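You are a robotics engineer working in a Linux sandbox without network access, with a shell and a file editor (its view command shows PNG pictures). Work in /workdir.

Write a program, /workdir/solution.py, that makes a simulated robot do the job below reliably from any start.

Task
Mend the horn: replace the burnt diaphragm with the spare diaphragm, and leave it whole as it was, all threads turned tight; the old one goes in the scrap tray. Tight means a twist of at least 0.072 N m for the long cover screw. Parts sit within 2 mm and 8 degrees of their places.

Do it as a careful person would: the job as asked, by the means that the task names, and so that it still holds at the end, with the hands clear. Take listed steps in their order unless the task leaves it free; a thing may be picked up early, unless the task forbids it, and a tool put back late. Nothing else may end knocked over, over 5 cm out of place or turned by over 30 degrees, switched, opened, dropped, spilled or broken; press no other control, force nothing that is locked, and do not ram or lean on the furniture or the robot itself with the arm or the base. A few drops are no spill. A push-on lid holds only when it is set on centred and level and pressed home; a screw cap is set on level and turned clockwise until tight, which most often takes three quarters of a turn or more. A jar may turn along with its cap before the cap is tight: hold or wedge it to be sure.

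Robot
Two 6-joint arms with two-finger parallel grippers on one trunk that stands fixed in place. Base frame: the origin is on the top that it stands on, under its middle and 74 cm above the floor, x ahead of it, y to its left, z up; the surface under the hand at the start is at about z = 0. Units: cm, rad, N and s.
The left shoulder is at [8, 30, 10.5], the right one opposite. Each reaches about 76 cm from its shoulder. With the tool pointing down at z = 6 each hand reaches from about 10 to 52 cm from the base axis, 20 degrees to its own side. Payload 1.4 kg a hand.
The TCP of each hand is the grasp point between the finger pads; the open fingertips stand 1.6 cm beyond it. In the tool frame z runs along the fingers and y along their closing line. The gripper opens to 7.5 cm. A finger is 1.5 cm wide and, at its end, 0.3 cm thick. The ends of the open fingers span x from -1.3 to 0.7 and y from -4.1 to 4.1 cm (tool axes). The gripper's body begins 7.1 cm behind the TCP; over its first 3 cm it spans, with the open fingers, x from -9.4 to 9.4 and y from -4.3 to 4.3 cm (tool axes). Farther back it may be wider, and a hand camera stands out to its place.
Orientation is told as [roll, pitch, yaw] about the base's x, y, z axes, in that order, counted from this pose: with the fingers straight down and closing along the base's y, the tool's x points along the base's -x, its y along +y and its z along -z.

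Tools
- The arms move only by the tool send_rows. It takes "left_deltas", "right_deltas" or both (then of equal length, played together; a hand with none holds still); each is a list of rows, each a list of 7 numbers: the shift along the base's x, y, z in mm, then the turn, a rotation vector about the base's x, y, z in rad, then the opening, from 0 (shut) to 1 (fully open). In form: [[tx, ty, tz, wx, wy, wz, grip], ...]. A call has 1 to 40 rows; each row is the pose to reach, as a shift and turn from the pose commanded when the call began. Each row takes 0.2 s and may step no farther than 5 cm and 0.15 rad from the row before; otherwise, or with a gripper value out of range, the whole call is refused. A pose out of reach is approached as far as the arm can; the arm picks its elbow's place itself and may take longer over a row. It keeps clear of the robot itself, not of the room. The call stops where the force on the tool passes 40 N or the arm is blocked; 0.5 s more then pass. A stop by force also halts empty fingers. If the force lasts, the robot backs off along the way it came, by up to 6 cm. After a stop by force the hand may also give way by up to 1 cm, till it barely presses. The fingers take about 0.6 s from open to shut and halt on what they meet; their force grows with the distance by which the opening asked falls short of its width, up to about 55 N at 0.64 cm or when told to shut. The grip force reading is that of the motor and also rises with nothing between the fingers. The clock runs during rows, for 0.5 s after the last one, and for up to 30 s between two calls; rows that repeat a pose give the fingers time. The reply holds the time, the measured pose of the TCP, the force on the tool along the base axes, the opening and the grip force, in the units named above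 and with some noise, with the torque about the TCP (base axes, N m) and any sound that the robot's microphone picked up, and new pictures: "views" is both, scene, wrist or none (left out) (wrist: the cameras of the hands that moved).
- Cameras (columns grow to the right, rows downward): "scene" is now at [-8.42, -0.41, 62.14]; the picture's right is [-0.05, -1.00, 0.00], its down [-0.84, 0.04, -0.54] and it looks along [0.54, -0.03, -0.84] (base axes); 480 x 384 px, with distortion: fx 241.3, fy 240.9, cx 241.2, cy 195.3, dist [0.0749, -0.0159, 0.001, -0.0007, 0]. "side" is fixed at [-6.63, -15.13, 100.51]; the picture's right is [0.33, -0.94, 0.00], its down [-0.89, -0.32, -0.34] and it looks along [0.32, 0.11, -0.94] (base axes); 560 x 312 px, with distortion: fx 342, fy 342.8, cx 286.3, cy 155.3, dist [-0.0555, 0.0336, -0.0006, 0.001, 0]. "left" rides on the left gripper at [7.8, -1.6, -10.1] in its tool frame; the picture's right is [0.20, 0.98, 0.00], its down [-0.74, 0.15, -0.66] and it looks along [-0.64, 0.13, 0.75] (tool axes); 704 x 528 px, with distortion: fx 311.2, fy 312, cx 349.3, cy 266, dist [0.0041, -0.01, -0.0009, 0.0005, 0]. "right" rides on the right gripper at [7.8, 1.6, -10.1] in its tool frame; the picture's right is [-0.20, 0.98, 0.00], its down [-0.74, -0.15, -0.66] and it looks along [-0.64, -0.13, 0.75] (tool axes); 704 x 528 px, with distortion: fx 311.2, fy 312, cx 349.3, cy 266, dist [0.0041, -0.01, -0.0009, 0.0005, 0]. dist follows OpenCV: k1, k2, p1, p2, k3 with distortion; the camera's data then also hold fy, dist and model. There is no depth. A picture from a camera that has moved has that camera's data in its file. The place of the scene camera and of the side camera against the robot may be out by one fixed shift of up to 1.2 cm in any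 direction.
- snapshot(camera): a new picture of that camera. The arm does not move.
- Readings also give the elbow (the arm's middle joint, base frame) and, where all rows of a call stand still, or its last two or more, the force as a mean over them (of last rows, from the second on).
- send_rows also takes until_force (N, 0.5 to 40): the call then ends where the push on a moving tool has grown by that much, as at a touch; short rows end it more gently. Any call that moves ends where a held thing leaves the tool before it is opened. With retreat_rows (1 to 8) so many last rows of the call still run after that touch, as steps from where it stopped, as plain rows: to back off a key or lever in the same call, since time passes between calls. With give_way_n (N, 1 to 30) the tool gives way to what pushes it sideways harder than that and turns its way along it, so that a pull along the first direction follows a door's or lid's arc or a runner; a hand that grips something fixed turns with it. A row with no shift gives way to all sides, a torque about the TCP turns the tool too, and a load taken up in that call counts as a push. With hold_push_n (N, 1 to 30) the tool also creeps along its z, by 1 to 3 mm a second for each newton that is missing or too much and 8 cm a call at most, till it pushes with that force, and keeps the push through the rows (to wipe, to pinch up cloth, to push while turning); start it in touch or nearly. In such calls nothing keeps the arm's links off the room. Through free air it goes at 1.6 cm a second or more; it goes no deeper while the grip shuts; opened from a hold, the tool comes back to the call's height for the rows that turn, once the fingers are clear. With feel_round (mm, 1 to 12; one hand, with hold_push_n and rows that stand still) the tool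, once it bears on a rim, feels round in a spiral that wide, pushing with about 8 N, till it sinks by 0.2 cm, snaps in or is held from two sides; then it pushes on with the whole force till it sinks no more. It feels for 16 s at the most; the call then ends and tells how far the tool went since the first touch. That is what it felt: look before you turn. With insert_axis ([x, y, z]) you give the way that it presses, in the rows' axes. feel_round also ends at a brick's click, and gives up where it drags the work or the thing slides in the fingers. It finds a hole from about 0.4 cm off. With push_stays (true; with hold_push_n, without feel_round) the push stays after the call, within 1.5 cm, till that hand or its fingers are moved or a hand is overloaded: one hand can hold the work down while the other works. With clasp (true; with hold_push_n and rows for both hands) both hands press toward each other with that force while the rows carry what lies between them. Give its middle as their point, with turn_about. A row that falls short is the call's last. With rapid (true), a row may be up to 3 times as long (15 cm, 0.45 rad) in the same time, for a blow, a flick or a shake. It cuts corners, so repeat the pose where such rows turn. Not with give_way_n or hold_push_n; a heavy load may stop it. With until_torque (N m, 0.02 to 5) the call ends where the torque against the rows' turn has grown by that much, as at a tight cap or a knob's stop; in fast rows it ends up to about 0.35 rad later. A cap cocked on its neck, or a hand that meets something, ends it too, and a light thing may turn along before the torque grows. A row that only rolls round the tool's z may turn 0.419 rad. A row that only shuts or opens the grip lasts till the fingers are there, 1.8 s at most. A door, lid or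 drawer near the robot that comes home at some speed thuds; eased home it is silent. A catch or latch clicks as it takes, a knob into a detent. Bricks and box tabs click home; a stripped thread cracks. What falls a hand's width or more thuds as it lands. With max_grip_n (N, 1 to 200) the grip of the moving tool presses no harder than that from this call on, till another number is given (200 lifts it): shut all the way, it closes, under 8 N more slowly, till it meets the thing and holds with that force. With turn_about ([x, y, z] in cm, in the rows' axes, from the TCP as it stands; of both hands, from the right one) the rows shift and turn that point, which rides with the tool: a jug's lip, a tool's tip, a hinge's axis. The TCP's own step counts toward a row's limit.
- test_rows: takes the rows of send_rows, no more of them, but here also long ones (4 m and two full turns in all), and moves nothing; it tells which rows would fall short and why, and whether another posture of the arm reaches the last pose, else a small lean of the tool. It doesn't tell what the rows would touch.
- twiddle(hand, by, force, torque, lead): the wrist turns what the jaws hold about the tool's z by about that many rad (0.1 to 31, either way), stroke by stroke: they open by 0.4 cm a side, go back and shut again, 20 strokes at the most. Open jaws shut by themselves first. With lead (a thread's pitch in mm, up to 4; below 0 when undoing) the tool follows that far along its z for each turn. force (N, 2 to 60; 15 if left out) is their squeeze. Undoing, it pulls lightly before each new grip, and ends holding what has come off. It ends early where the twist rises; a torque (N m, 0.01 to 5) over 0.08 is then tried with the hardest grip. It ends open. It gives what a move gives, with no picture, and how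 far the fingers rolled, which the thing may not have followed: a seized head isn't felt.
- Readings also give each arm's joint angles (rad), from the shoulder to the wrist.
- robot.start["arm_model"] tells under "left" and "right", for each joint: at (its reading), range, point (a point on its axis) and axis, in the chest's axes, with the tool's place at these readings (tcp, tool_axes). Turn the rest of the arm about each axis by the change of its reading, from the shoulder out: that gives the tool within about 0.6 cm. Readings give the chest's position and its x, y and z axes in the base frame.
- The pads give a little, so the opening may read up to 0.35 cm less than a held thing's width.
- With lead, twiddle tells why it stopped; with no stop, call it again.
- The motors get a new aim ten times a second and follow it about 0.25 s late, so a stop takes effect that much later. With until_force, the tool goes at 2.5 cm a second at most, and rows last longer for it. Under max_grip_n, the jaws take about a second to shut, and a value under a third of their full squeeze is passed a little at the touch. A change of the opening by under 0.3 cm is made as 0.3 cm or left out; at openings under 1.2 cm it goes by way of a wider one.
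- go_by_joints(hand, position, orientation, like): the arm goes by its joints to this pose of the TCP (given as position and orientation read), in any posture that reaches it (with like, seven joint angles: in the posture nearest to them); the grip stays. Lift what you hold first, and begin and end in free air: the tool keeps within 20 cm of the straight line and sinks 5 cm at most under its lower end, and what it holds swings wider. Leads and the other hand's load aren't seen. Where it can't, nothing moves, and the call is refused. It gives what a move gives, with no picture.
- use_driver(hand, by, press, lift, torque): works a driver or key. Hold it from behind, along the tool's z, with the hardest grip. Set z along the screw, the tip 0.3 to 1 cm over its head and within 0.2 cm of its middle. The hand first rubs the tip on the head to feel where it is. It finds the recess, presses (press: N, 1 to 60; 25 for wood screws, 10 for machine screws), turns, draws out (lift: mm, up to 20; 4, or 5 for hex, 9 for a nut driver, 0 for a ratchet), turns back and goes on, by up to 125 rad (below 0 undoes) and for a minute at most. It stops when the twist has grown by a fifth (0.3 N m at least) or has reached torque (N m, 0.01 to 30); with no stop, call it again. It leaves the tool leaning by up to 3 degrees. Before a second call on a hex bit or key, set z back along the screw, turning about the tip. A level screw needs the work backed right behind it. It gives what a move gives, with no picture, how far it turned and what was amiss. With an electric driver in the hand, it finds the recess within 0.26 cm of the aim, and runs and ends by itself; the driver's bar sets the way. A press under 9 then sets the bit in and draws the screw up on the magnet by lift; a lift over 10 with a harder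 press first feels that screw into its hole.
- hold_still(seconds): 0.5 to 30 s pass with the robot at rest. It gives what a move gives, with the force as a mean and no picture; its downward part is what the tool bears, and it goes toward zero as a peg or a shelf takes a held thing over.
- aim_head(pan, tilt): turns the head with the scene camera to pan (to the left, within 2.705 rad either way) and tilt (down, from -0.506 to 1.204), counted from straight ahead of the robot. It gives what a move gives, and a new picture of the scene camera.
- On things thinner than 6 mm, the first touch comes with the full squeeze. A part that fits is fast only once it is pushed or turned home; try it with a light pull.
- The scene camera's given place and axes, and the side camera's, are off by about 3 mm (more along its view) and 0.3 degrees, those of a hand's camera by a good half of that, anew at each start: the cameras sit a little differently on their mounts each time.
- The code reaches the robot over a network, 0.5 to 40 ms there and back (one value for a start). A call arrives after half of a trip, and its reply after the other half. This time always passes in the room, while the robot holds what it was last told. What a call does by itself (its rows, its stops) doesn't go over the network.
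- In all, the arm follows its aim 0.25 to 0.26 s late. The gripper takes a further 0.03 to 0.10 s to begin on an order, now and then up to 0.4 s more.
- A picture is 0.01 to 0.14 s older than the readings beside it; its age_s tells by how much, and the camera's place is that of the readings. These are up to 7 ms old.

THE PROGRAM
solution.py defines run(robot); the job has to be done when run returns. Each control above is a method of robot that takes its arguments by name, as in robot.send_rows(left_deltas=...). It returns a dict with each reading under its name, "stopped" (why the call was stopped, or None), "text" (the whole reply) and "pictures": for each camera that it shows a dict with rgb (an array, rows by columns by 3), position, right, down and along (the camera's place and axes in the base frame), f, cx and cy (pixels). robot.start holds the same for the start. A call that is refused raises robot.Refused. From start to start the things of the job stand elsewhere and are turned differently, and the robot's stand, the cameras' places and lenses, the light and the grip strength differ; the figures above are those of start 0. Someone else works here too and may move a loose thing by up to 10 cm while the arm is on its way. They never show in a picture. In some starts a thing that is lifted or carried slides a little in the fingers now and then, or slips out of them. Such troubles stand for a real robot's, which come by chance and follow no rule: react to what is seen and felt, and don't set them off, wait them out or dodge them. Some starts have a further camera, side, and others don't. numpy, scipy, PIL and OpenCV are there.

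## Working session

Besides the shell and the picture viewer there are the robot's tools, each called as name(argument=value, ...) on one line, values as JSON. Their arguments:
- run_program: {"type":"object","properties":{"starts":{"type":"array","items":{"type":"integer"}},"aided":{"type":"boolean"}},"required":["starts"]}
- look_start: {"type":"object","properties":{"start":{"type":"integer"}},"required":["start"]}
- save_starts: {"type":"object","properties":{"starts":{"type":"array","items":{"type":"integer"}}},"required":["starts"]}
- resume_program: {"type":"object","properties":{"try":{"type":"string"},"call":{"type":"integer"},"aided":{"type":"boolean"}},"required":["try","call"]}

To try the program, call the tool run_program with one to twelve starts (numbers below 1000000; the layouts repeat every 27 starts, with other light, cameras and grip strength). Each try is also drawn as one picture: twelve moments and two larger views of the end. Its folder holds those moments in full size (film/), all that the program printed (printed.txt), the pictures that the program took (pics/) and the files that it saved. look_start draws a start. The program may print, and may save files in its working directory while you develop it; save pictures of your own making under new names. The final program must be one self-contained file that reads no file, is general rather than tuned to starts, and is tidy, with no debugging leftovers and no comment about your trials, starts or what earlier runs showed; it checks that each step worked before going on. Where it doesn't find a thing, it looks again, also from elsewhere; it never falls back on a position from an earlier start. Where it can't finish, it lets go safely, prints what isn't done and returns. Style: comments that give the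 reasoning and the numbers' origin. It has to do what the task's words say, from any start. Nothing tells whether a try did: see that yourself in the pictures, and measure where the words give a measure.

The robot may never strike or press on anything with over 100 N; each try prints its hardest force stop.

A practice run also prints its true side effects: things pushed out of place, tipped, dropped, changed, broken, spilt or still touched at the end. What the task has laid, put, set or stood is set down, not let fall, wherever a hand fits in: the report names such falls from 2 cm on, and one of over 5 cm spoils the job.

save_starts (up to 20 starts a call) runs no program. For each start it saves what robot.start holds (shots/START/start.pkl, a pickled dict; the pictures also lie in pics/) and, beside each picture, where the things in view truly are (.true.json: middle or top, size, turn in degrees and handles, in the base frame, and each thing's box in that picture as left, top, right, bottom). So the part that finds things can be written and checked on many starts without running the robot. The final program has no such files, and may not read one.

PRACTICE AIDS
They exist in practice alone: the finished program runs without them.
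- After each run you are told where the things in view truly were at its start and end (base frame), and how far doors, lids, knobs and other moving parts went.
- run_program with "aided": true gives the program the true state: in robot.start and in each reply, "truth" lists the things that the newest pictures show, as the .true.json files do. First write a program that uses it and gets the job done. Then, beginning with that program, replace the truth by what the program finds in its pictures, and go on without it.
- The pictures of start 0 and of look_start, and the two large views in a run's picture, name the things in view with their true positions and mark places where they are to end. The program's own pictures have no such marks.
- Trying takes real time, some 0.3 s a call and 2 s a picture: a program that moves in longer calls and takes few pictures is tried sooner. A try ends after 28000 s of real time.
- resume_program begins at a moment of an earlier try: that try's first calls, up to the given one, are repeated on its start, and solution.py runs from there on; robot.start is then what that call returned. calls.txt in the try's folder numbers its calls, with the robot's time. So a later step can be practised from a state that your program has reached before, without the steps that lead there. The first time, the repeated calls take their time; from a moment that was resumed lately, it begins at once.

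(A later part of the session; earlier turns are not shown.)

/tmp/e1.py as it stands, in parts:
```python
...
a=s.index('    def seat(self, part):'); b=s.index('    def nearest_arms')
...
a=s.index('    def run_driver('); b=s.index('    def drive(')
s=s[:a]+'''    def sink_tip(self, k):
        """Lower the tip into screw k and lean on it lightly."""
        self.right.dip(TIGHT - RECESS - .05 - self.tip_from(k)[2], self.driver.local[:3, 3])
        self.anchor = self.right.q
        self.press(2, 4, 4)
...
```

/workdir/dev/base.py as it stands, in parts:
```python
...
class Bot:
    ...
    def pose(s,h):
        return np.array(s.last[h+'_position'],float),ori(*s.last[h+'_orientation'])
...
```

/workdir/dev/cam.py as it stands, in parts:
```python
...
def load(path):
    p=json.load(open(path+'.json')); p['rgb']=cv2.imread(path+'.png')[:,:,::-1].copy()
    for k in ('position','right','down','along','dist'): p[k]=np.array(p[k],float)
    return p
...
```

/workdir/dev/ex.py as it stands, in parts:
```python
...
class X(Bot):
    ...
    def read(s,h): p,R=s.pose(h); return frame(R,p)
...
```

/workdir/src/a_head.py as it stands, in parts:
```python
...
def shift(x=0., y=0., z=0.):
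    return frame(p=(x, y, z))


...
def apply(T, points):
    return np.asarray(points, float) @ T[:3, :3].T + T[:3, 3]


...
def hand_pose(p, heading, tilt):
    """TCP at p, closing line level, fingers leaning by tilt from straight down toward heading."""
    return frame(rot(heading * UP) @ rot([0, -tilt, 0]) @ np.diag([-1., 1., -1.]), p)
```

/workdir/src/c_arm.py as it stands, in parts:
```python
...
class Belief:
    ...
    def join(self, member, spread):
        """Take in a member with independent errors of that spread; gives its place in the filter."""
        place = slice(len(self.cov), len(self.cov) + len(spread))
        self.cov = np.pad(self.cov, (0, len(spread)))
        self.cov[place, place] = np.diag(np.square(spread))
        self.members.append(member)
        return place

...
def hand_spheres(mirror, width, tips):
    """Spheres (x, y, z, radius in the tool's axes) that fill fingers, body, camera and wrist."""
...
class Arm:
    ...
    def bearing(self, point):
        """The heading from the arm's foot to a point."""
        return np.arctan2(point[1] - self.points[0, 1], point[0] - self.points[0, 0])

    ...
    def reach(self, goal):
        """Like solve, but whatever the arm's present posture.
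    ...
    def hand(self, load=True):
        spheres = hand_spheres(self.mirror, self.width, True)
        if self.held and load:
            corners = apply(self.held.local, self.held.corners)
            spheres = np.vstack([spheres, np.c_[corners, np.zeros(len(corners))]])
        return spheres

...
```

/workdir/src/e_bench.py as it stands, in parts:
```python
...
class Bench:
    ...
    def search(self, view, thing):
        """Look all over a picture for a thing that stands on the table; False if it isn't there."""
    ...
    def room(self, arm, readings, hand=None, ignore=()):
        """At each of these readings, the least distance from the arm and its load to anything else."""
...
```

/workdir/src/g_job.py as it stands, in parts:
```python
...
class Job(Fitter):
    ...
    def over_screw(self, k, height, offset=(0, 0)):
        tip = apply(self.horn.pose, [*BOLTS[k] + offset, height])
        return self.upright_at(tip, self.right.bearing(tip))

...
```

View /workdir/v/a.png

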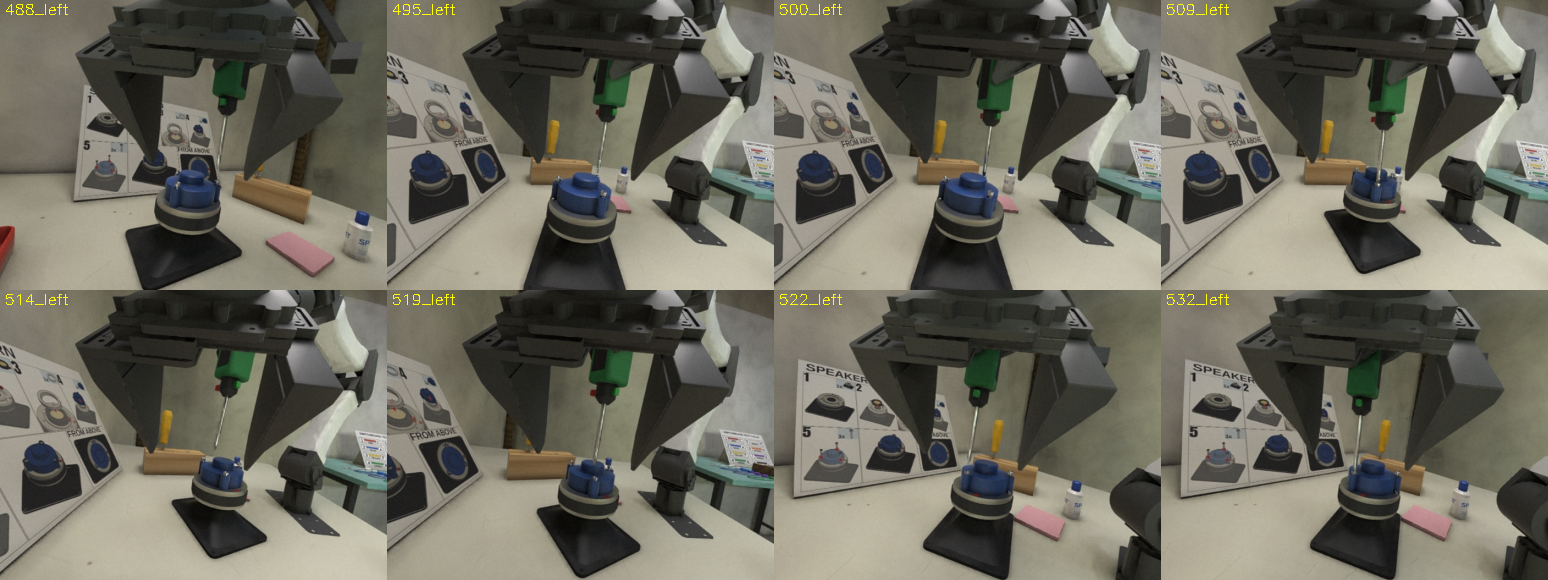

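```bash
cd /workdir; cp solution.py solution_072.py; cat > solution.py <<'EE'
def run(robot):
    s=robot.start
    print([l for l in s['text'].split('\n') if l.startswith(('heard','right_pos','right_ft','right_ori','t:'))])
    for _ in range(2):
        s=robot.hold_still(seconds=.5)
        print([l for l in s['text'].split('\n') if l.startswith(('heard','right_pos','right_ft','right_ori','t:'))])
EE
cat src/c_arm.py
```

```text
# ---------------------------------------------------------------- what is known of the arms and things

class GiveUp(Exception):
    """A step that can't be finished."""


class Dropped(GiveUp):
    """A held thing has left the fingers."""


class HeldDown(GiveUp):
    """The cover doesn't come up because a screw is in its thread."""


class Belief:
    """One Kalman filter over the errors of both arms' readings and the poses of the things."""

    def __init__(self):
        self.members, self.cov = [], np.zeros((0, 0))

    def join(self, member, spread):
        """Take in a member with independent errors of that spread; gives its place in the filter."""
        place = slice(len(self.cov), len(self.cov) + len(spread))
        self.cov = np.pad(self.cov, (0, len(spread)))
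        self.cov[place, place] = np.diag(np.square(spread))
        self.members.append(member)
        return place

    def update(self, G, doubt, step, doubt_after):
        """Take in a fit that moved the six numbers G @ errors by step and narrowed their doubt."""
        gain = self.cov @ G.T @ np.linalg.inv(doubt)
        self.cov -= gain @ (doubt - doubt_after) @ gain.T
        self.cov = (self.cov + self.cov.T) / 2
        change = gain @ step
        for member in self.members:
            member.correct(change[member.place])


def carried(A, B):
    """The matrix that turns a nudge of pose A into that of a pose B which rides on it."""
    D = inv(B) @ A
    R = D[:3, :3]
    return np.block([[R, np.cross(D[:3, 3], R.T).T], [np.zeros((3, 3)), R]])


class Thing:
    """A thing with its model. It stands in the room, or rides on a holder: a hand or another thing."""

    def __init__(self, belief, name, solids):
        self.belief, self.name, self.solids = belief, name, solids
        self.corners = np.vstack([solid.corners() for solid in solids])
        self.holder, self.local, self.last_seen = None, None, None
        self.place = belief.join(self, np.zeros(6))

    @property
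    def pose(self):
        return self.local if self.holder is None else self.holder.pose @ self.local

    @property
    def found(self):
        return self.local is not None and getattr(self.holder, 'found', True)

    def correct(self, change):
        if self.local is not None:
            self.local = nudge(self.local, change)

    def slopes(self):
        """The nudge of its pose for each error in the filter."""
        G = np.zeros((6, len(self.belief.cov)))
        G[:, self.place] = np.eye(6)
        return G if self.holder is None else G + carried(self.holder.pose, self.pose) @ self.holder.slopes()

    def put(self, pose, spread, holder=None):
        """Forget what was known: it is within spread of pose, in its holder's axes if it has one."""
        self.holder, self.local = holder, pose
        self.belief.cov[self.place], self.belief.cov[:, self.place] = 0, 0
        self.loosen(spread)

    def hand_to(self, holder):
        """From now on it rides on holder (None: it stands), from where it is believed to be."""
        pose, G = self.pose, self.slopes()
        if holder is not None:
            G = G - carried(holder.pose, pose) @ holder.slopes()
        F = np.eye(len(self.belief.cov))
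        F[self.place] = G
        self.belief.cov = F @ self.belief.cov @ F.T
        self.holder, self.local = holder, pose if holder is None else inv(holder.pose) @ pose

    def scatter(self, spread, in_fingers=False):
        """The covariance of a move of that spread, in its own axes or in its hand's about the pinch."""
        A = carried(shift(*PINCH), self.local) if in_fingers else np.eye(6)
        return A * np.square(spread) @ A.T

    def loosen(self, spread, in_fingers=False):
        self.belief.cov[self.place, self.place] += self.scatter(spread, in_fingers)


# ---------------------------------------------------------------- the arms

SHOULDER = np.eye(6)[1]
PINCH = np.array([0, 0, 1.2])       # the middle of the finger pads in the tool's axes
WRIST = np.array([-4.4, 0, -16.6])  # where the last two joints' axes meet


def hand_spheres(mirror, width, tips):
    """Spheres (x, y, z, radius in the tool's axes) that fill fingers, body, camera and wrist."""
    spheres = [(x, y, -8.7, 1.7) for x in (-7.8, -5.4, -3, -.8) for y in (-2.8, 0, 2.8)]
    spheres += [(7.8, 1.6 * mirror, -10.1, 3), (3.5, 0, -12, 2.5), (-4.4, 0, -12.5, 4.5), (-4.4, 0, -17, 5.5)]
    for z in (1.6, -.6, -2.6, -4.6, -6.4)[0 if tips else 1:]:
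        # A finger is a wedge that widens by 0.93 cm and thickens by 0.27 cm for each cm from its tip.
        back, radius = -.8 - .93 * (1.8 - z), .15 + .135 * (1.8 - z)
        spheres += [(x, side * (width / 2 + radius), z, radius) for side in (-1, 1)
                    for x in np.linspace(back + radius, .7 - radius, int(-back / 2) + 2)]
    return np.array(spheres)


class Arm:
    """One arm: where its hand truly is, and how to get it to a pose in spite of its soft joints."""

    # A joint moves only once its aim leads it by about this much (measured in small steps).
    PLAY = np.array([6.5, 13, 12, 7, 5, 5]) * 1e-3
    # No weight rests on the first joint's gear, so the arm trails that motor by this much (seen by camera).
    BACKLASH = .0025
    # Stiffness in N cm / rad, from how far each joint gives under the driver's weight.
    STIFFNESS = np.array([80, 80, 80, 10, 10, 10]) * 100.
    COUNT = .0015       # a turn below this can't be told from none
    SHORT = 14          # nearer the shoulder than this, its arc meets the table at over 30 degrees from plumb

    def __init__(self, robot, belief, side):
        self.robot, self.belief, self.side = robot, belief, side
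        self.mirror = 1 if side == 'right' else -1
        model = robot.start['arm_model'][side]
        chest = frame(np.array(robot.start['chest axes']).T, robot.start['chest position'])
        self.joints = [k for k, axis in enumerate(model['axis']) if any(axis)]
        self.zero, self.limits, points, axes = (np.array(model[k], float)[self.joints]
                                                for k in ('at', 'range', 'point', 'axis'))
        self.points = apply(chest, points)
        self.axes = axes @ chest[:3, :3].T / np.linalg.norm(axes, axis=1, keepdims=True)
        u, _, vt = np.linalg.svd(np.array(model['tool_axes'], float).T)
        self.home = chest @ frame(u @ vt, model['tcp'])
        # Each joint truly stands at its reading + an offset + a share of its travel + a give under load
        # + a share of its backlash.
        self.errors = np.zeros(24)
        self.place = belief.join(self, np.r_[[.015, .025, .025, .045, .045, .045], [.02] * 6, [5e-5] * 6, [.4] * 6])
        self.forces = {}        # name: (point in the tool's axes, force of the hand on it in the base's axes)
        self.other, self.held, self.held_width = None, None, 0.
        self.q, self.slack, self.trim = self.zero, np.zeros(6), np.zeros(6)
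        self.read(robot.start)
        self.opening, self.aim = min(1., self.width / 7.5), self.q + self.slack
        view = View(robot.start['pictures'][side])
        self.mount = fit_mount(view, inv(self.chain(self.q)[0]) @ view.pose, self.mirror, self.width)

    def read(self, reply, aims=()):
        # The joints read in steps of 0.1 degree; the pose, read to 0.1 mm and 1 mrad, refines them.
        q = np.array(reply[self.side + '_joint angles'])[self.joints]
        roll, pitch, yaw = reply[self.side + '_orientation']
        turn = rot(yaw * UP) @ rot([0, pitch, 0]) @ rot([roll, 0, 0]) @ np.diag([-1., 1., -1.])
        T, J = self.chain(q)
        weight = np.r_[[.006] * 3, [.0004] * 3] ** -2
        miss = gap(T, frame(turn, reply[self.side + '_position']))
        q = q + np.linalg.solve(J.T * weight @ J + np.eye(6) / .0006 ** 2, J.T * weight @ miss)
        # The aims on the way here tell on which side of the backlash the arm was left.
        swing, before = self.q[0], self.slack[0]
        for aim in aims:
            swing = np.clip(swing, *(aim[0] - self.trim[0] + self.PLAY[0] * np.array([-1, 1])))
        self.slack[0] = np.clip(q[0] - swing, -self.BACKLASH, self.BACKLASH)
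        q = q - self.slack
        # What the error model leaves out grows with the way travelled.
        self.loosen(.004 * np.sqrt(abs(q - self.q)) + .15 * abs(self.slack[0] - before) * np.eye(6)[0])
        self.q, self.width, self.reply = q, reply[self.side + '_gripper_width'], reply

    def correct(self, change):
        self.errors += change

    def loosen(self, spread):
        """Allow for a change of that spread in the joints' offsets."""
        offsets = self.place.start + np.arange(6)
        self.belief.cov[offsets, offsets] += np.square(spread)

    def links(self, q):
        """The tool's pose at joint angles q, and a point and the axis of each joint."""
        T, points, axes = np.eye(4), [], []
        for point, axis, turn in zip(self.points, self.axes, q - self.zero):
            points.append(apply(T, point))
            axes.append(T[:3, :3] @ axis)
            R = rot(axis * turn)
            T = T @ frame(R, point - R @ point)
        return T @ self.home, np.array(points), np.array(axes)

    def chain(self, q):
        """The tool's pose at joint angles q, and its nudge for each joint's turn."""
        T, points, axes = self.links(q)
        return T, np.vstack([(np.cross(axes, T[:3, 3] - points) @ T[:3, :3]).T, (axes @ T[:3, :3]).T])

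    def torques(self, q):
        if not self.forces:
            return np.zeros(6)
        T, J = self.chain(q)
        local = [(point, T[:3, :3].T @ force) for point, force in self.forces.values()]
        return J.T @ sum(np.r_[force, np.cross(point, force)] for point, force in local)

    def terms(self, q):
        return np.array([np.ones(6), q - self.zero, self.torques(q), self.slack])

    def angles(self, q):
        return q + (self.errors.reshape(4, 6) * self.terms(q)).sum(0)

    def truly(self, q):
        return self.chain(self.angles(q))

    @property
    def pose(self):
        return self.truly(self.q)[0]

    def slopes(self):
        G = np.zeros((6, len(self.belief.cov)))
        J = self.truly(self.q)[1]
        G[:, self.place] = np.hstack([J * term for term in self.terms(self.q)])
        return G

    def solve(self, goal, q=None):
        """The readings at which the hand truly is at goal, or None if it is out of reach."""
        q = self.q if q is None else q
        weight = np.r_[1, 1, 1, 20, 20, 20]
        for _ in range(12):
            T, J = self.truly(q)
            miss, J = gap(T, goal) * weight, J * weight[:, None]
            if np.linalg.norm(miss) < .003:
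                return q
            step = np.linalg.solve(J.T @ J + .05 * np.eye(6), J.T @ miss)
            # 0.05 rad short of the limits leaves room for the aim to lead the joint.
            q = np.clip(q + step / max(1, abs(step).max() / .5), self.limits[:, 0] + .05, self.limits[:, 1] - .05)
        return None

    def bearing(self, point):
        """The heading from the arm's foot to a point."""
        return np.arctan2(point[1] - self.points[0, 1], point[0] - self.points[0, 0])

    def range_of(self, pose):
        """The level distance from the arm's foot to a pose."""
        return np.linalg.norm(pose[:2, 3] - self.points[0, :2])

    def folded(self, bearing):
        """Readings with the hand 18 cm out and 28 cm up, leaning by 45 degrees: above all on the table."""
        return np.array([bearing * self.mirror, -.68, 1.75, 1.29, np.pi / 2, 0])

    def reach(self, goal):
        """Like solve, but whatever the arm's present posture.

        The first guess is in closed form, from the arm model's build: the shoulder lies 2 cm ahead of
        the foot, three links of 26.4, 25.2 and 7.4 cm swing in one plane, and they end in the wrist.
        """
        wrist = apply(goal, WRIST)
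        bearing = self.bearing(wrist)
        R = rot(-bearing * UP) @ goal[:3, :3] * [-1, 1, -1]
        pitch, roll, spin = np.arctan2(R[0, 2], R[2, 2]), np.arcsin(R[1, 2].clip(-1, 1)), np.arctan2(R[1, 0], R[1, 1])
        out = np.linalg.norm((wrist - self.points[0])[:2]) - 2 + 7.4 * np.sin(pitch)
        up = wrist[2] - self.points[1, 2] + 7.4 * np.cos(pitch)
        cosine = (out ** 2 + up ** 2 - 26.4 ** 2 - 25.2 ** 2) / (2 * 26.4 * 25.2)
        bend = np.arccos(np.clip(cosine, -1, .99))
        shoulder = np.arctan2(out, up) - np.arctan2(25.2 * np.sin(bend), 26.4 + 25.2 * np.cos(bend))
        q = np.array([bearing * self.mirror, shoulder, bend + .24, np.pi + pitch - shoulder - bend - .24,
                      np.pi / 2 + roll * self.mirror, -spin * self.mirror])
        if cosine > 1.05 or (q < self.limits[:, 0] - .05).any() or (q > self.limits[:, 1] + .05).any():
            return None
        return self.solve(goal, q)

    def spheres(self, q, hand, upper_arm=False):
        """The spheres of hand, and spheres along the arm, in the base's axes."""
        T, joints, _ = self.links(self.angles(q))
        arm = [np.linspace(joints[k], joints[k + 1], 7) for k in ((1, 2) if upper_arm else (2,))]
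        return np.vstack([np.c_[apply(T, hand[:, :3]), hand[:, 3]], np.c_[np.vstack(arm), [5.] * 7 * len(arm)]])

    def hand(self, load=True):
        spheres = hand_spheres(self.mirror, self.width, True)
        if self.held and load:
            corners = apply(self.held.local, self.held.corners)
            spheres = np.vstack([spheres, np.c_[corners, np.zeros(len(corners))]])
        return spheres

    def strain(self, q):
        return self.torques(q) / self.STIFFNESS

    def rows(self, start, stop, pace):
        """The number of even steps from start to stop in each of which the hand shifts and turns by less than pace."""
        speeds = np.array([self.chain(at)[1] @ (stop - start) for at in np.linspace(start, stop, 3)])
        return int((np.linalg.norm(speeds.reshape(3, 2, 3), axis=2) / pace).max()) + 1

    def deltas(self, aims):
        """Joint aims as the robot's rows."""
        base = self.chain(self.aim)[0]
        rows = [[*10 * (T[:3, 3] - base[:3, 3]), *rotvec(T[:3, :3] @ base[:3, :3].T), self.opening]
                for T, _ in map(self.chain, aims)]
        return {self.side + '_deltas': np.array(rows).tolist()}

    def permits(self, goal):
        """Whether the robot's guard against meeting itself lets the hand come down to goal."""
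        aims = [self.reach(shift(z=rise) @ goal) for rise in (5, 0)]
        return all(aim is not None for aim in aims) and 'short' not in self.robot.test_rows(**self.deltas(aims))['text']

    def send(self, aims, **options):
        """Play rows through these joint aims. False if the robot cut the move short."""
        # A row may step 5 cm and 0.15 rad at most, so longer steps are split.
        aims = [aim for a, b in zip([self.aim, *aims], aims)
                for aim in np.linspace(a, b, self.rows(a, b, (4.5, .135)) + 1)[1:]]
        for first in range(0, len(aims), 40):
            some = aims[first:first + 40]
            reply = self.robot.send_rows(**self.deltas(some), **options)
            self.read(reply, [] if reply['stopped'] else some)
            self.aim = some[-1]
            for arm in (self, self.other) if reply['stopped'] else ():
                # After a stop the robot aims both arms at where they stand.
                arm.aim = arm.q + arm.slack
            self.other.read(reply)
            if self.held and self.width < self.held_width - .8:
                raise Dropped(f'the {self.held.name} slipped out of the {self.side} hand')
            if self.reply['stopped']:
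                return False
            if 'out of reach' in self.reply['text'] and abs(self.lead()).max() > .03:
                self.aim = self.rest()
                return False
        return True

    def lead(self):
        return self.aim - self.q - self.trim - self.strain(self.q)

    def rest(self):
        """The aim that pulls on no joint, so that none slips."""
        return self.aim - self.lead() + self.slack

    def follow(self, route):
        """Lead the joints through route, each aim ahead by the play in the joint's direction."""
        aims, lead, last, run = [], np.clip(self.lead(), -self.PLAY, self.PLAY), self.q, np.zeros(6)
        for q in route:
            step = np.where(abs(q - last) > self.COUNT / 2, q - last, 0)
            run = np.where(step * run < 0, 0, run) + step
            lead, last = np.where(step, np.sign(step) * self.PLAY, lead), last + step
            aims.append(last + lead + self.trim + self.strain(q))
        if not self.send(aims):
            return False
        # A joint that has run freely should trail its aim by just the play; what is left over is an offset.
        excess = np.clip(self.lead() - np.sign(run) * self.PLAY, -self.PLAY, self.PLAY)
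        self.trim += .3 * excess * (abs(run) > 10 * self.COUNT)
        return True

    def glide(self, stops, pace=2.5):
        """Move through these readings, the hand pace cm a row at most."""
        route, q = [], self.q
        for stop in stops:
            rows = self.rows(q, stop, (pace, .04 * pace))
            # The first row is split as it also takes up the play, the last so that the joints catch up.
            steps = [.4, *range(1, rows), *(rows - np.array([.4, .15, .04, 0]))]
            route += [q + (stop - q) * step / rows for step in steps]
            q = stop
        return self.follow(route)

    def go(self, goal, pace=1.5):
        """A short move to a pose."""
        stop = self.solve(goal)
        if stop is None:
            raise GiveUp(f'the {self.side} hand can not reach {goal[:3, 3].round(1)}')
        return self.glide([stop], pace)

    def settle(self, goal, within, turn, point=PINCH, tries=10):
        """Correct till a point (tool axes) is within those bounds (base axes) of its place at goal.

        Each joint that is moved lands a reading step or two off, and more if it has to turn back,
        so of all sets of joints the one is moved that promises the smallest miss.
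        """
        scale, drag = 1 / np.r_[within, [turn] * 3], 0
        for attempt in range(tries + 1):
            T, J = self.truly(self.q)
            weights = np.kron(np.eye(2), T[:3, :3]) * scale[:, None]
            J = weights @ carried(T, T @ shift(*point)) @ J
            miss = weights @ gap(T @ shift(*point), goal @ shift(*point))
            if abs(miss).max() < 1 or attempt == tries:
                return abs(miss).max() < 1
            lead, options = self.lead() - drag, []
            for chosen in list(itertools.product((0, 1), repeat=6))[1:]:
                A = J * chosen
                step = np.linalg.solve(A.T @ A + np.eye(6) / .03 ** 2, A.T @ miss)
                slack = abs(np.sign(step) * self.PLAY - lead)
                scatter = (A ** 2).sum(0) @ (.5 * self.COUNT + .06 * slack) ** 2
                options.append((np.sum((miss - A @ step) ** 2) + scatter, chosen, step))
            _, chosen, step = min(options)
            eased, before = np.clip(lead, -.6 * self.PLAY, .6 * self.PLAY), self.q
            self.send([self.aim - lead + np.where(chosen, .85 * step + np.sign(step) * self.PLAY, eased)] * 2)
            # A joint that stuck, or trails by more than the play, is led by that much more next time.
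            lead, moved = self.lead() - drag, self.q - before
            way = np.sign(moved) * (abs(moved) > 1.5 * self.COUNT) * chosen
            excess = np.where(way, .5 * (lead - way * self.PLAY), lead - np.clip(lead, -self.PLAY, self.PLAY))
            drag += np.clip(excess, -self.PLAY, self.PLAY)

    def lever(self, q, point):
        """How far a point (tool axes) rises for each rad of the shoulder."""
        T, J = self.truly(q)
        return T[2, :3] @ (carried(T, T @ shift(*point)) @ J)[:3, 1]

    def above(self, goal, rise, point=PINCH):
        """The pose from which a dip of that much ends at goal."""
        q = self.reach(goal)
        if q is None or abs(self.lever(q, point)) < self.SHORT:
            return shift(z=rise) @ goal
        return self.truly(q + SHOULDER * rise / self.lever(q, point))[0]

    def dip(self, rise, point=PINCH):
        """Raise or lower a point (tool axes) by the shoulder alone; gives how far it fell short.

        The shoulder is about level with the work, so this is a nearly plumb move, and as the other
        joints stay at rest it has none of their sideways scatter. It pushes with some 5 N at most.
        It takes the last 5 mm in two further steps so as not to overshoot.
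        """
        lever, start = self.lever(self.q, point), self.q
        if abs(lever) < self.SHORT:
            plumb = shift(z=rise) @ self.pose
            self.go(plumb, pace=.8)
            return (plumb - self.pose)[2, 3] * np.sign(rise)
        goal, way = self.q[1] + rise / lever, np.sign(rise / lever)
        aim = self.rest() + SHOULDER * way * self.PLAY[1]
        for share in (max(.5, 1 - .5 / max(abs(rise), .01)), .7, 1):
            turn = share * (goal - self.q[1])
            if turn * way < self.COUNT / 2:
                break
            rows = np.linspace(0, turn, int(abs(turn * lever) / .4) + 2)[1:]
            if not self.send([aim + SHOULDER * row for row in [*rows, rows[-1]]]) or way * self.lead()[1] > .035:
                break
            # Another joint that has crept meanwhile is drawn back.
            aim = np.where(SHOULDER, self.aim, self.rest() + 2 * (start - self.q))
        return (goal - self.q[1]) * way * abs(lever)

    def grip(self, width, **options):
        self.opening = float(np.clip(width / 7.5, 0, 1))
        # Under a force limit the fingers may still be on their way when a call ends.
        for _ in range(5):
            before = self.width
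            self.send([self.rest()] * 3, **options)
            if min(abs(self.width - width), abs(self.width - before)) < .15:
                break

    def let_go(self, width, gently=False):
        """Open the hand; if gently, the squeeze is eased off first, so that a light part isn't flicked away."""
        self.held, self.forces = None, {}
        if gently:
            self.grip(self.width + .1)
        self.grip(width)

    def view(self):
        self.send([self.aim], views='wrist')
        view = View(self.reply['pictures'][self.side])
        hide_gripper(view, self.mount, self.mirror, self.width)
        view.pose = self.pose @ self.mount
        return view
```

resume_program(try="072_start206", call=459)

```text
start 206: the program ran to its end; ended at 724 s after 2 calls; force stops 0; side effects: hn horn was pushed out of place; hn drivers power is still touched; picture: runs/073_start206/film.png
truly, at the start (base frame, cm): spare diaphragm middle [37.7, -33.1, 0.8], turned 106.0 degrees; blue driver cover middle [33.2, -15.0, 9.8], turned -90.0 degrees; scrap top [33.8, 13.0, 0.4], turned -90.0 degrees; cross screwdriver middle [42.2, -44.4, 10.1], turned 18.0 degrees; way bar (green end pushed in: it drives in; red: o middle [34.1, -46.4, 10.8], slid to -0.5 (shut -0.5, open 0.5); speaker horn middle [32.8, -15.0, 4.2], turned -90.0 degrees; tool block middle [38.3, -45.7, 3.5], turned 18.0 degrees; electric cross screwdriver middle [34.3, -46.9, 15.9], turned 18.0 degrees; electric cross screwdriver shaft middle [34.3, -46.9, 5.5], turned to 0.1 degrees (shut 0.0, open 360.0); pink packing pad middle [23.3, -33.0, 0.4], turned -90.0 degrees; scrap tray middle [33.8, 13.0, 1.5], turned -90.0 degrees; leaflet middle [62.2, -20.2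, 13.3], turned -89.0 degrees; spirit bottle middle [18.3, -43.0, 4.1], turned -91.0 degrees; screw block middle [21.8, 1.0, 1.3], turned -90.0 degrees
truly, at the end (base frame, cm): spare diaphragm middle [28.9, -20.2, 8.6], turned 109.0 degrees; blue driver cover middle [28.4, -20.4, 9.8], turned 109.0 degrees; burnt diaphragm middle [34.0, 13.1, 1.2], turned -61.0 degrees; scrap top [33.9, 13.0, 0.4], turned -90.0 degrees; electric cross screwdriver middle [30.3, -16.9, 25.7], turned 28.0 degrees; way bar (green end pushed in: it drives in; red: o middle [30.3, -17.1, 20.6], slid to 0.5 (shut -0.5, open 0.5); electric cross screwdriver shaft middle [29.9, -16.4, 15.3], turned to 12621.2 degrees (shut 0.0, open 360.0); screw block middle [21.8, 1.0, 1.3], turned -90.0 degrees; speaker horn middle [28.9, -20.2, 4.2], turned 109.0 degrees; scrap tray middle [33.9, 13.0, 1.5], turned -90.0 degrees; pink packing pad middle [21.9, -33.8, 0.4], turned -81.0 degrees; cross screwdriver middle [42.2, -44.4, 10.1], turned 18.0 degrees; leaflet middle [62.2, -20.2, 13.3], turned -89.0 degrees; spirit bottle middle [18.3, -43.0, 4.1], turned -91.0 degrees; tool block middle [38.3, -45.7, 3.5], turned 18.0 degrees
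truly, parts that move: way bar (green end pushed in: it drives in; red: o slides from -5 (shut) to 5 (open) mm: -5 at the start, -5 to 5 on the way, 5 at the end; electric cross screwdriver shaft turns from 0 (shut) to 360 (open) degrees: 0.1 at the start, 0.1 to 14740.5 on the way, 12621.2 at the end
['t: 722.5', 'right_position: [31.73, -16.69, 25.1]', 'right_orientation: [0.085, -0.874, 0.438]', 'right_ft_force: [2.2, 0.3, 8.1]', 'right_ft_torque: [0.53, -0.52, 0.31]']
['t: 723.5', 'right_position: [31.56, -16.86, 25.07]', 'right_orientation: [0.083, -0.869, 0.437]', 'right_ft_force: [0.6, 0.8, 8.8]', 'right_ft_torque: [0.27, 0.02, 0.34]', 'heard: click']
['t: 724.5', 'right_position: [31.56, -16.87, 25.07]', 'right_orientation: [0.083, -0.869, 0.437]', 'right_ft_force: [0.4, 0.3, 9.0]', 'right_ft_torque: [0.32, -0.01, 0.28]']
```

```bash
cd /workdir; sed -n '/def making_way/,/def survey/p' src/e_bench.py | head -130; grep -n "def " src/e_bench.py | cut -c1-100 | tr '\n' ';'; ls runs/0[67]*/s11.pkl | wc -l
```

```text
    def making_way(self, arm):
        """The other arm, unless it holds something: plans need not mind where it is now."""
        return [] if arm.other.held else [arm.other]

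    def picture(self, arm):
        view, other = arm.view(), arm.other
        hide_spheres(view, other.spheres(other.q, other.hand(load=False), True))
        return view

    def overview(self):
        """The head camera's picture of the whole table, with the arms swung out of its way."""
        for arm in self.arms:
            self.travel(arm, arm.folded(-.8 * arm.mirror))
        view = View(self.robot.aim_head(pan=-.15, tilt=.95)['pictures']['scene'])
        for arm in self.arms:
            hide_spheres(view, arm.spheres(arm.q, arm.hand(load=False), True))
        return view

    def fit(self, view, arm, thing, again=False):
        """Refine a thing's pose by a picture from that hand; False if it isn't seen."""
        camera = inv(arm.pose @ arm.mount)
        guess, others = camera @ thing.pose, [(t.solids, camera @ t.pose) for t in self.known(thing)]
        G = thing.slopes() - carried(arm.pose, thing.pose) @ arm.slopes()
        # The models and the camera's mount are good to about 0.2 mm and 0.1 degree.
        doubt = G @ self.belief.cov @ G.T + np.diag(np.repeat([.02, .002], 3) ** 2)
        fit, upset = Fit(view, thing.solids, guess, doubt, others), (0, np.zeros(6))
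        keyed = thing in (self.cover, *self.diaphragms)
        turn = tab_turn(view, thing.solids, fit.pose, others) if keyed and not again else 0
        if turn:
            thing.local = thing.local @ turned(turn + gap(guess, fit.pose)[5])
            thing.loosen([0, 0, 0, 0, 0, .04])
            return self.fit(view, arm, thing, again=True)
        # Where that fits poorly, a joint may have jumped across its backlash, as it does when its load
        # changes sides; or the thing may have been nudged or have slid in the fingers.
        unsure = [a for a in self.arms if a not in view.gauged and abs(G[:, a.place]).max() > 1e-6]
        joints = np.hstack([np.zeros((6, 0)), *(G[:, a.place][:, :6] for a in unsure)])
        jump = 2 * Arm.BACKLASH
        doubt = doubt + jump ** 2 * joints @ joints.T
        held = thing.holder in self.arms
        for move in [np.zeros(6)] * bool(unsure) + [4 * SLIDE if held else SLIP if thing.holder else NUDGE]:
            if fit.share < .85:
                wider = Fit(view, thing.solids, guess, doubt + thing.scatter(move, held), others)
                if wider.sound() and wider.count > 1.2 * fit.count + 3:
                    fit, upset = wider, (jump, move)
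        if not fit.sound():
            return False
        view.gauged += unsure
        for jumper in unsure:
            jumper.loosen(upset[0])
        thing.loosen(upset[1], held)
        self.belief.update(G, fit.prior, gap(guess, fit.pose), fit.doubt)
        thing.last_seen = thing.pose
        return True

    def see(self, arm, *things):
        """Take a picture with that hand and refine these things by it; gives those that were seen."""
        view = self.picture(arm)
        return [thing for thing in things if self.fit(view, arm, thing)]

    def see_turn(self, arm, thing, pivot, limit):
        """Look for a thing that may have turned, by up to limit degrees, about an upright through its point pivot."""
        view = self.picture(arm)
        camera, doubt = inv(view.pose), thing.scatter([.4, .4, .2, .01, .01, .06])
        riders = [t for t in self.known() if t.holder is thing]
        others = [(t.solids, camera @ t.pose) for t in self.known(thing, *riders)]

        def tried(move):
            T = camera @ thing.pose @ move
            return Fit(view, thing.solids, T, doubt, others + [(t.solids, T @ t.local) for t in riders])

        still = tried(np.eye(4))
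        if still.share < .85:
            fits = [tried(shift(*pivot) @ turned(turn) @ inv(shift(*pivot)))
                    for turn in np.radians(range(-limit, limit, 10))]
            best = max(fits, key=lambda fit: fit.share * fit.sound())
            if best.share > max(still.share, .7):
                thing.correct(gap(camera @ thing.pose, best.pose) * [1, 1, 0, 0, 0, 1])
                thing.loosen([.3, .3, 0, 0, 0, .03])
        return self.fit(view, arm, thing)

    def leads(self, view, label, thing):
        """The poses from which a fit of a thing is worth trying."""
        if thing in self.diaphragms:
            leads = [lead @ turned(turn) for lead in dark_rings(view, [2.3], thing is self.spare)[:5]
                     for turn in (0, -.3, .3)]
        elif thing is self.ring:
            # It mirrors the table, but the shadow along it makes a dark ring.
            leads = [upright(lead[:3, 3], yaw_of(thing.last_seen)) for lead in dark_rings(view, [1.9, 2.4, 2.9])
                     if np.linalg.norm((lead - thing.last_seen)[:2, 3]) < 18]
        elif thing is self.horn and self.cover.holder is not thing:
            # With no colour to go by, the 10 cm round its last place are combed.
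            leads = [upright([*thing.last_seen[:2, 3] + step, 0], yaw_of(thing.last_seen))
                     for step in itertools.product((0, -4, 4, -8, 8, -12, 12), repeat=2)]
        else:
            colour, spot, areas, turns = SIGNS[thing.name]
            yaw = yaw_of(thing.pose) if thing is self.cover else 0
            leads = [upright(place, yaw + np.radians(turn)) @ shift(*-np.array(spot))
                     for place in patches(view, label, colour, spot[2], areas) for turn in turns]
        return [lead for lead in leads if self.may_stand(thing, lead)]

    def may_stand(self, thing, pose):
        """Whether a place is in reach, not taken by something else and not yet looked at in vain."""
        place = pose[:3, 3]
        return (min(arm.range_of(pose) for arm in self.arms) < 56
                and all(solid.distance(place[None])[0] > 1 for solid in FIXTURES)
                and all(np.linalg.norm(place - lead) > 3 for t, lead in self.false_leads if t is thing)
                and all(solid.distance(apply(inv(t.pose), [place + .6 * UP]))[0] > .3
                        for t in self.known(thing, self.pad, self.tray) if t.holder is None for solid in t.solids))

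    def search(self, view, thing):
        """Look all over a picture for a thing that stands on the table; False if it isn't there."""
        label, camera = labels(view), inv(view.pose)
        riders = [t for t in self.things.values() if t.holder is thing]
        others = [(t.solids, camera @ t.pose) for t in self.known(thing, *riders)]
        small = thing in (self.ring, *self.diaphragms)
        rest = ASLANT if small or thing is self.cover else FLAT
        doubt = np.diag(np.array([1.5, 1.5, .6, .03, .03, .3]) ** 2 + rest ** 2)
        best, pose = .35, None
        for lead in self.leads(view, label, thing):
            T = camera @ lead
            if small and T[2, 3] > 50:
                # From this far its edges blur together, so the lead is taken on trust if it is in sight.
                if pose is None and cast(others, apply(T, [UP]))[0][0] > 1:
                    pose = lead
                continue
            fit = Fit(view, thing.solids, T, doubt, others + [(t.solids, T @ t.local) for t in riders])
            if fit.share > best and fit.count > 15:
                scene = [(thing.solids, fit.pose), *((t.solids, fit.pose @ t.local) for t in riders)]
                rating = fit.share * agreement(view, label, scene)
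                if rating > best:
17:    def __init__(self, robot):;28:    def back(self):;33:    def known(self, *but):;36:    def making_way(self, arm):;40:    def picture(self, arm):;45:    def overview(self):;54:    def fit(self, view, arm, thing, again=False):;90:    def see(self, arm, *things):;95:    def see_turn(self, arm, thing, pivot, limit):;102:        def tried(move):;116:    def leads(self, view, label, thing):;136:    def may_stand(self, thing, pose):;145:    def search(self, view, thing):;172:    def hunt(self, thing):;187:    def viewpoints(self, arm, thing):;203:    def inspect(self, thing, *arms):;223:    def room(self, arm, readings, hand=None, ignore=()):;239:    def way(self, arm, stop):;244:        def free(a, b):;249:        def turnings(q, draws):;256:        def length(way):;268:    def travel(self, arm, goal):;286:    def stand_back(self, arm):;291:    def survey(self):;28
```

```bash
cd /workdir; sed -n '203,290p' src/e_bench.py; cat > dev/t90.py <<'EE'
import sys; sys.path.insert(0,'/workdir/dev')
from lib import *
import lib
seen=set()
SP={'fl-5,7':(-5,7,.4),'fl0,7':(0,7.2,.4),'fl5,7':(5,7,.4),'sh180':(-3,0,10.2),'sh60':(1.5,2.6,10.2),'knob':(0,0,11.8)}
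for f in sorted(glob.glob('/workdir/runs/0[67]*/s11.pkl')):
    job,n=pickle.load(open(f,'rb')); job.left.other,job.right.other=job.right,job.left
    key=tuple((job.horn.pose[:2,3]/5).round())
    if key in seen or not hasattr(job,'left_end'): continue
    seen.add(key); print(f.split('/')[3],job.horn.pose[:2,3].round(0))
    L=job.left; hand=hand_spheres(L.mirror,0,False)
    for k in range(3):
        job.right.q=job.right.reach(job.over_screw(k,10.5)); o=[]
        for name,p in SP.items():
            P=apply(job.horn.pose,p); best=(-9,0,0)
            for sw in np.arange(-.9,.91,.3):
                for tilt in (.3,.45,.6,.75,.9,1.05,1.2):
                    q=L.reach(hand_pose(P,L.bearing(P)+sw,tilt)@shift(x=-.6,z=-1.8))
                    if q is not None: best=max(best,(round(job.room(L,[q],hand[hand[:,2]<-1])[0],1),-abs(sw),sw,tilt))
            o.append('%s %4.1f(%4.1f %.2f)'%(name,best[0],best[-2],best[-1]))
        print(' ',k,' '.join(o))
EE
python dev/t90.py
```

```text
    def inspect(self, thing, *arms):
        """Look at a standing thing with the first of arms that can, and find it again if it isn't there."""
        self.false_leads = []
        for _ in range(4):
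            for arm, q in itertools.islice(((arm, q) for arm in arms for q in self.viewpoints(arm, thing)), 2):
                self.stand_back(arm.other)
                self.travel(arm, q)
                view, before = self.picture(arm), thing.pose
                # A diaphragm's round outline fits at any turn, so its turn is always sought anew.
                if thing not in self.diaphragms and self.fit(view, arm, thing):
                    return
                if self.search(view, thing) and self.fit(view, arm, thing):
                    if np.linalg.norm(gap(before, thing.pose)[:2]) < 4:
                        return
                    break
            else:
                self.false_leads.append((thing, thing.pose[:3, 3]))
                self.hunt(thing)
        raise GiveUp(f'the {thing.name} can not be seen well')

    def room(self, arm, readings, hand=None, ignore=()):
        """At each of these readings, the least distance from the arm and its load to anything else."""
        hand, other = arm.hand() if hand is None else hand, arm.other
        spheres = np.array([arm.spheres(q, hand) for q in readings])
        points = spheres[..., :3].reshape(-1, 3)
        gaps = [points[:, 2], self.left_end + WALL - points[:, 1], (points - [self.back, 0, 0]) @ LEAFLET_FACE]
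        gaps += [solid.distance(points) for solid in FIXTURES]
        if other not in ignore:
            # The robot itself keeps its arms about 2 cm farther apart than they need.
            far = other.spheres(other.q, other.hand(), True)
            gaps.append((cdist(points, far[:, :3]) - far[:, 3]).min(1) - 2)
        for thing in self.known(arm.held, other.held, *ignore):
            local = apply(inv(thing.pose), points)
            gaps += [solid.distance(local) for solid in thing.solids]
        return (np.min(gaps, 0).reshape(len(readings), -1) - spheres[..., 3]).min(1)

    def way(self, arm, stop):
        """A short way to the readings stop that keeps 2 cm from everything, or less only near its ends."""
        ends = arm.q, stop
        rooms = self.room(arm, ends)

        def free(a, b):
            readings = np.linspace(a, b, int(abs(b - a).max() / .05) + 2)
            near = np.min([room + 8 * abs(readings - end).max(1) for room, end in zip(rooms, ends)], 0)
            return (self.room(arm, readings) > np.minimum(near, 2.2) - .2).all()

        def turnings(q, draws):
            lifted = [q - SHOULDER * lift for lift in (0, .12, .25, .4)]
            drawn_in = [q + share * (arm.folded(q[0] * arm.mirror) - q) for share in (.5, 1)]
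            drawn = lifted[2] + np.random.default_rng(0).normal(0, [.2, .2, .2, .3, .2, .7], (draws, 6))
            options = np.clip([*lifted, *drawn_in, *drawn], arm.limits[:, 0] + .04, arm.limits[:, 1] - .04)
            return [q, *(option for option in options[1:] if free(q, option))]

        def length(way):
            return np.linalg.norm(np.diff(way, axis=0) * [1, 1, 1, .5, .5, .3], axis=1).sum()

        if free(*ends):
            return [stop]
        for draws in (0, 40):
            ways = [np.array([arm.q, a, b, stop]) for a, b in itertools.product(*(turnings(q, draws) for q in ends))]
            for way in sorted(ways, key=length):
                if free(way[1], way[2]):
                    return [b for a, b in zip(way, way[1:]) if (a != b).any()]
        raise GiveUp(f'there is no free way for the {arm.side} arm')

    def travel(self, arm, goal):
        """Move to a pose or to joint readings, round whatever is in the way."""
        stop = goal if goal.shape == (6,) else arm.reach(goal)
        if stop is None:
            raise GiveUp(f'the {arm.side} hand can not reach {goal[:3, 3].round(1)}')
        for _ in range(3):
            if abs(stop - arm.q).max() < .025:
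                return
            if arm.glide(self.way(arm, stop)):
                # In free air no joint trails by twice its play, unless the robot's aim has shifted.
                arm.trim += arm.lead() - np.clip(arm.lead(), -2 * arm.PLAY, 2 * arm.PLAY)
                return
            if not arm.reply['stopped']:
                # The robot's guard against meeting itself cut the move short: up and outward leads away from that.
                with contextlib.suppress(GiveUp):
                    arm.go(shift(*rot(arm.bearing(arm.pose[:3, 3]) * UP) @ [2, 0, 2]) @ arm.pose)
        raise GiveUp(f'the {arm.side} arm is held up on its way')

    def stand_back(self, arm):
        """Take an empty hand out of the other's way."""
        if not arm.held:
            self.travel(arm, arm.folded(-.3 * arm.mirror))

062_start24 [ 33. -14.]
  0 fl-5,7  1.2( 0.3 0.60) fl0,7 -0.1( 0.6 0.60) fl5,7  1.3(-0.3 0.60) sh180  1.4( 0.3 1.20) sh60  1.3(-0.3 1.20) knob  0.6(-0.0 1.20)
  1 fl-5,7  0.9( 0.3 0.75) fl0,7 -0.4(-0.3 0.75) fl5,7  0.9(-0.6 0.60) sh180 -1.0( 0.6 1.20) sh60  0.6(-0.9 1.20) knob -1.9(-0.9 1.20)
  2 fl-5,7  1.2( 0.3 0.60) fl0,7 -0.1( 0.6 0.60) fl5,7  1.5(-0.0 0.60) sh180  1.3(-0.0 1.20) sh60  2.9(-0.9 1.05) knob  2.1(-0.9 1.20)
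062_start25 [ 38. -10.]
  0 fl-5,7  1.2( 0.3 0.75) fl0,7 -0.0( 0.3 0.60) fl5,7  1.2(-0.6 0.60) sh180  1.9(-0.0 1.20) sh60  1.5(-0.3 1.20) knob  0.9(-0.0 1.20)
  1 fl-5,7  0.8( 0.3 0.75) fl0,7 -0.8(-0.6 0.75) fl5,7  1.0(-0.3 0.75) sh180 -1.5( 0.3 1.20) sh60 -0.1(-0.9 1.20) knob -2.4(-0.9 1.20)
  2 fl-5,7  1.2( 0.3 0.75) fl0,7 -0.0( 0.3 0.60) fl5,7  1.4(-0.3 0.60) sh180  1.5(-0.0 1.20) sh60  2.8(-0.9 1.05) knob  1.9(-0.9 1.20)
062_start40 [32.  5.]
  0 fl-5,7  1.2(-0.0 0.75) fl0,7  0.4( 0.3 0.75) fl5,7  1.2(-0.6 0.60) sh180  2.6( 0.3 1.20) sh60  1.6(-0.6 1.20) knob  1.4( 0.3 1.20)
  1 fl-5,7  1.0(-0.0 0.75) fl0,7 -0.7(-0.9 0.75) fl5,7  1.1(-0.6 0.75) sh180 -0.8( 0.6 1.20) sh60 -0.4(-0.9 1.20) knob -2.3( 0.6 1.20)
  2 fl-5,7  1.2(-0.0 0.75) fl0,7  0.4( 0.3 0.75) fl5,7  1.4(-0.3 0.60) sh180  1.4(-0.0 1.20) sh60  2.8(-0.9 1.05) knob  2.0(-0.9 1.20)
062_start41 [32. -5.]
  0 fl-5,7  1.3(-0.0 0.60) fl0,7  0.2( 0.6 0.75) fl5,7  1.2(-0.3 0.75) sh180  2.5( 0.3 1.20) sh60  1.5(-0.3 1.20) knob  1.3( 0.3 1.20)
  1 fl-5,7  0.9( 0.3 0.75) fl0,7 -0.9(-0.6 0.75) fl5,7  1.1(-0.3 0.75) sh180 -0.8( 0.6 1.20) sh60  0.3(-0.9 1.20) knob -2.4(-0.9 1.20)
  2 fl-5,7  1.3(-0.0 0.60) fl0,7  0.2( 0.6 0.75) fl5,7  1.4(-0.3 0.60) sh180  1.5(-0.0 1.20) sh60  2.9(-0.9 1.05) knob  2.1(-0.9 1.20)
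062_start42 [33. -5.]
  0 fl-5,7  1.2( 0.3 0.75) fl0,7  0.1( 0.6 0.75) fl5,7  1.2(-0.3 0.75) sh180  2.5( 0.3 1.20) sh60  1.5(-0.3 1.20) knob  1.4( 0.3 1.20)
  1 fl-5,7  0.9( 0.3 0.75) fl0,7 -0.9(-0.6 0.75) fl5,7  1.1(-0.3 0.75) sh180 -0.8( 0.6 1.20) sh60  0.2(-0.9 1.20) knob -2.5(-0.9 1.20)
  2 fl-5,7  1.2( 0.3 0.75) fl0,7  0.1( 0.6 0.75) fl5,7  1.5(-0.3 0.60) sh180  1.5(-0.0 1.20) sh60  2.9(-0.9 1.05) knob  2.0(-0.9 1.20)
062_start43 [37. -9.]
  0 fl-5,7  1.3(-0.0 0.60) fl0,7  0.3( 0.6 0.75) fl5,7  1.1(-0.3 0.60) sh180  1.8( 0.3 1.20) sh60  1.4(-0.3 1.20) knob  0.8(-0.0 1.20)
  1 fl-5,7  1.1(-0.0 0.75) fl0,7 -0.9( 0.3 0.90) fl5,7  1.0(-0.6 0.60) sh180 -0.9( 0.6 1.20) sh60  0.1(-0.9 1.20) knob -2.3(-0.9 1.20)
  2 fl-5,7  1.3(-0.0 0.60) fl0,7  0.3( 0.6 0.75) fl5,7  1.4(-0.3 0.60) sh180  1.5(-0.0 1.20) sh60  2.9(-0.9 1.05) knob  2.0(-0.9 1.20)
062_start8 [ 32. -10.]
  0 fl-5,7  1.2( 0.3 0.75) fl0,7 -0.1( 0.3 0.60) fl5,7  1.2(-0.3 0.60) sh180  2.4( 0.3 1.20) sh60  1.4(-0.3 1.20) knob  1.3( 0.3 1.20)
  1 fl-5,7  1.0( 0.3 0.75) fl0,7 -0.8(-0.3 0.75) fl5,7  0.9(-0.6 0.60) sh180 -1.0( 0.6 1.20) sh60  0.4(-0.9 1.20) knob -2.2(-0.9 1.20)
  2 fl-5,7  1.2( 0.3 0.75) fl0,7 -0.1( 0.3 0.60) fl5,7  1.4(-0.0 0.60) sh180  1.6(-0.0 1.20) sh60  2.9(-0.9 1.05) knob  2.0(-0.9 1.20)
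064_start57 [ 32. -16.]
  0 fl-5,7  1.2( 0.6 0.75) fl0,7 -0.1( 0.6 0.60) fl5,7  1.3(-0.3 0.60) sh180  1.4(-0.0 1.20) sh60  1.3(-0.3 1.20) knob  0.7(-0.0 1.20)
  1 fl-5,7  0.8( 0.3 0.75) fl0,7 -0.3(-0.3 0.75) fl5,7  0.8(-0.0 0.75) sh180 -1.2( 0.6 1.20) sh60  0.5(-0.9 1.20) knob -2.0(-0.9 1.20)
  2 fl-5,7  1.2( 0.6 0.75) fl0,7 -0.1( 0.6 0.60) fl5,7  1.5(-0.0 0.60) sh180  1.4(-0.0 1.20) sh60  3.0(-0.9 1.05) knob  2.1(-0.9 1.20)
071_start101 [ 27. -11.]
  0 fl-5,7  1.2( 0.3 0.60) fl0,7 -0.1( 0.6 0.60) fl5,7  1.3(-0.3 0.60) sh180  2.2( 0.3 1.05) sh60  1.4(-0.0 1.20) knob  1.0( 0.3 1.20)
  1 fl-5,7  0.7( 0.6 0.75) fl0,7 -0.7(-0.3 0.75) fl5,7  1.2(-0.3 0.60) sh180 -1.2( 0.6 1.20) sh60  0.8(-0.9 1.20) knob -2.0( 0.9 1.20)
  2 fl-5,7  1.2( 0.3 0.60) fl0,7 -0.1( 0.6 0.60) fl5,7  1.5(-0.0 0.60) sh180  1.3( 0.3 1.20) sh60  2.9(-0.9 1.05) knob  2.2(-0.9 1.20)
071_start112 [ 26. -15.]
  0 fl-5,7  1.3( 0.6 0.75) fl0,7 -0.0( 0.6 0.75) fl5,7  1.2(-0.3 0.60) sh180  1.9( 0.3 1.20) sh60  1.5(-0.0 1.20) knob  1.0( 0.3 1.20)
  1 fl-5,7  1.1( 0.3 0.75) fl0,7 -0.8( 0.6 0.90) fl5,7  1.0(-0.3 0.60) sh180 -1.4( 0.6 1.20) sh60  0.9(-0.9 1.20) knob -1.9(-0.9 1.20)
  2 fl-5,7  1.3( 0.6 0.75) fl0,7 -0.0( 0.6 0.75) fl5,7  1.5(-0.0 0.60) sh180  1.4( 0.3 1.20) sh60  2.9(-0.9 1.05) knob  2.2(-0.9 1.20)
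```

```bash
cd /workdir; cat > /tmp/z.py <<'EE'
import glob,re,numpy as np
v=lambda s:np.array(re.search(r'\[(.*?)\]',s).group(1).split(),float)
A=[];B=[];C=[];D=[]
for f in sorted(glob.glob('/workdir/runs/0[5-7]*/log.txt')):
    L=open(f).read().split('\n')
    for i,l in enumerate(L):
        if re.search(r'> drive\(\d, True',l):
            j=next((j for j in range(i,len(L)) if 'on_screw' in L[j]),None)
            if j: t=v(L[j][L[j].index(')'):]); A.append((t[2],np.hypot(*t[:2]),f.split('/')[3]))
        if re.search(r'> run_driver\(\d, True',l):
            j=next((j for j in range(i,len(L)) if '< run_driver' in L[j]),None)
            if j and any('click' in x for x in L[i:j]):
                x=[x for x in L[i:j] if 'p (13, 10' in x]
                k=next(k for k in range(i-1,i-8,-1) if 'on_screw' in L[k]); s=v(L[k][L[k].index(')'):])
                if x: t=v(x[0][x[0].index('tip'):]); B.append(t[2]); C.append(t[2]-s[2])
        if re.search(r'> run_driver\(\d, False',l):
            j=next((j for j in range(i,len(L)) if '< run_driver' in L[j]),None)
            x=[x for x in L[i:j] if 'p (13, 10' in x] if j and 'True' in L[j] else []
            if x: D.append(v(x[0][x[0].index('tip'):])[2])
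P=[0,2,10,50,90,98,100]
print('first landing z',len(A),np.percentile([a[0] for a in A if a[1]<.25],P).round(2)); print(sorted(A)[:4])
print('after click z',len(B),np.percentile(B,P).round(2),'drop',np.percentile(C,P).round(2))
print('loose, reckoned z',len(D),np.percentile(D,P).round(2))
EE
python /tmp/z.py
```

```text
first landing z 129 [10.08 10.72 10.75 10.85 10.9  10.97 11.07]
[(np.float64(10.0), np.float64(0.5597320787662612), '064_start60'), (np.float64(10.08), np.float64(0.15264337522473748), '071_start101'), (np.float64(10.21), np.float64(0.688839603971781), '071_start101'), (np.float64(10.23), np.float64(0.3420526275297414), '057_start21')]
after click z 132 [10.27 10.28 10.32 10.39 10.46 10.48 10.52] drop [-0.59 -0.52 -0.5  -0.47 -0.35 -0.03  0.  ]
loose, reckoned z 141 [10.64 10.69 10.71 10.77 10.84 10.91 10.93]
```

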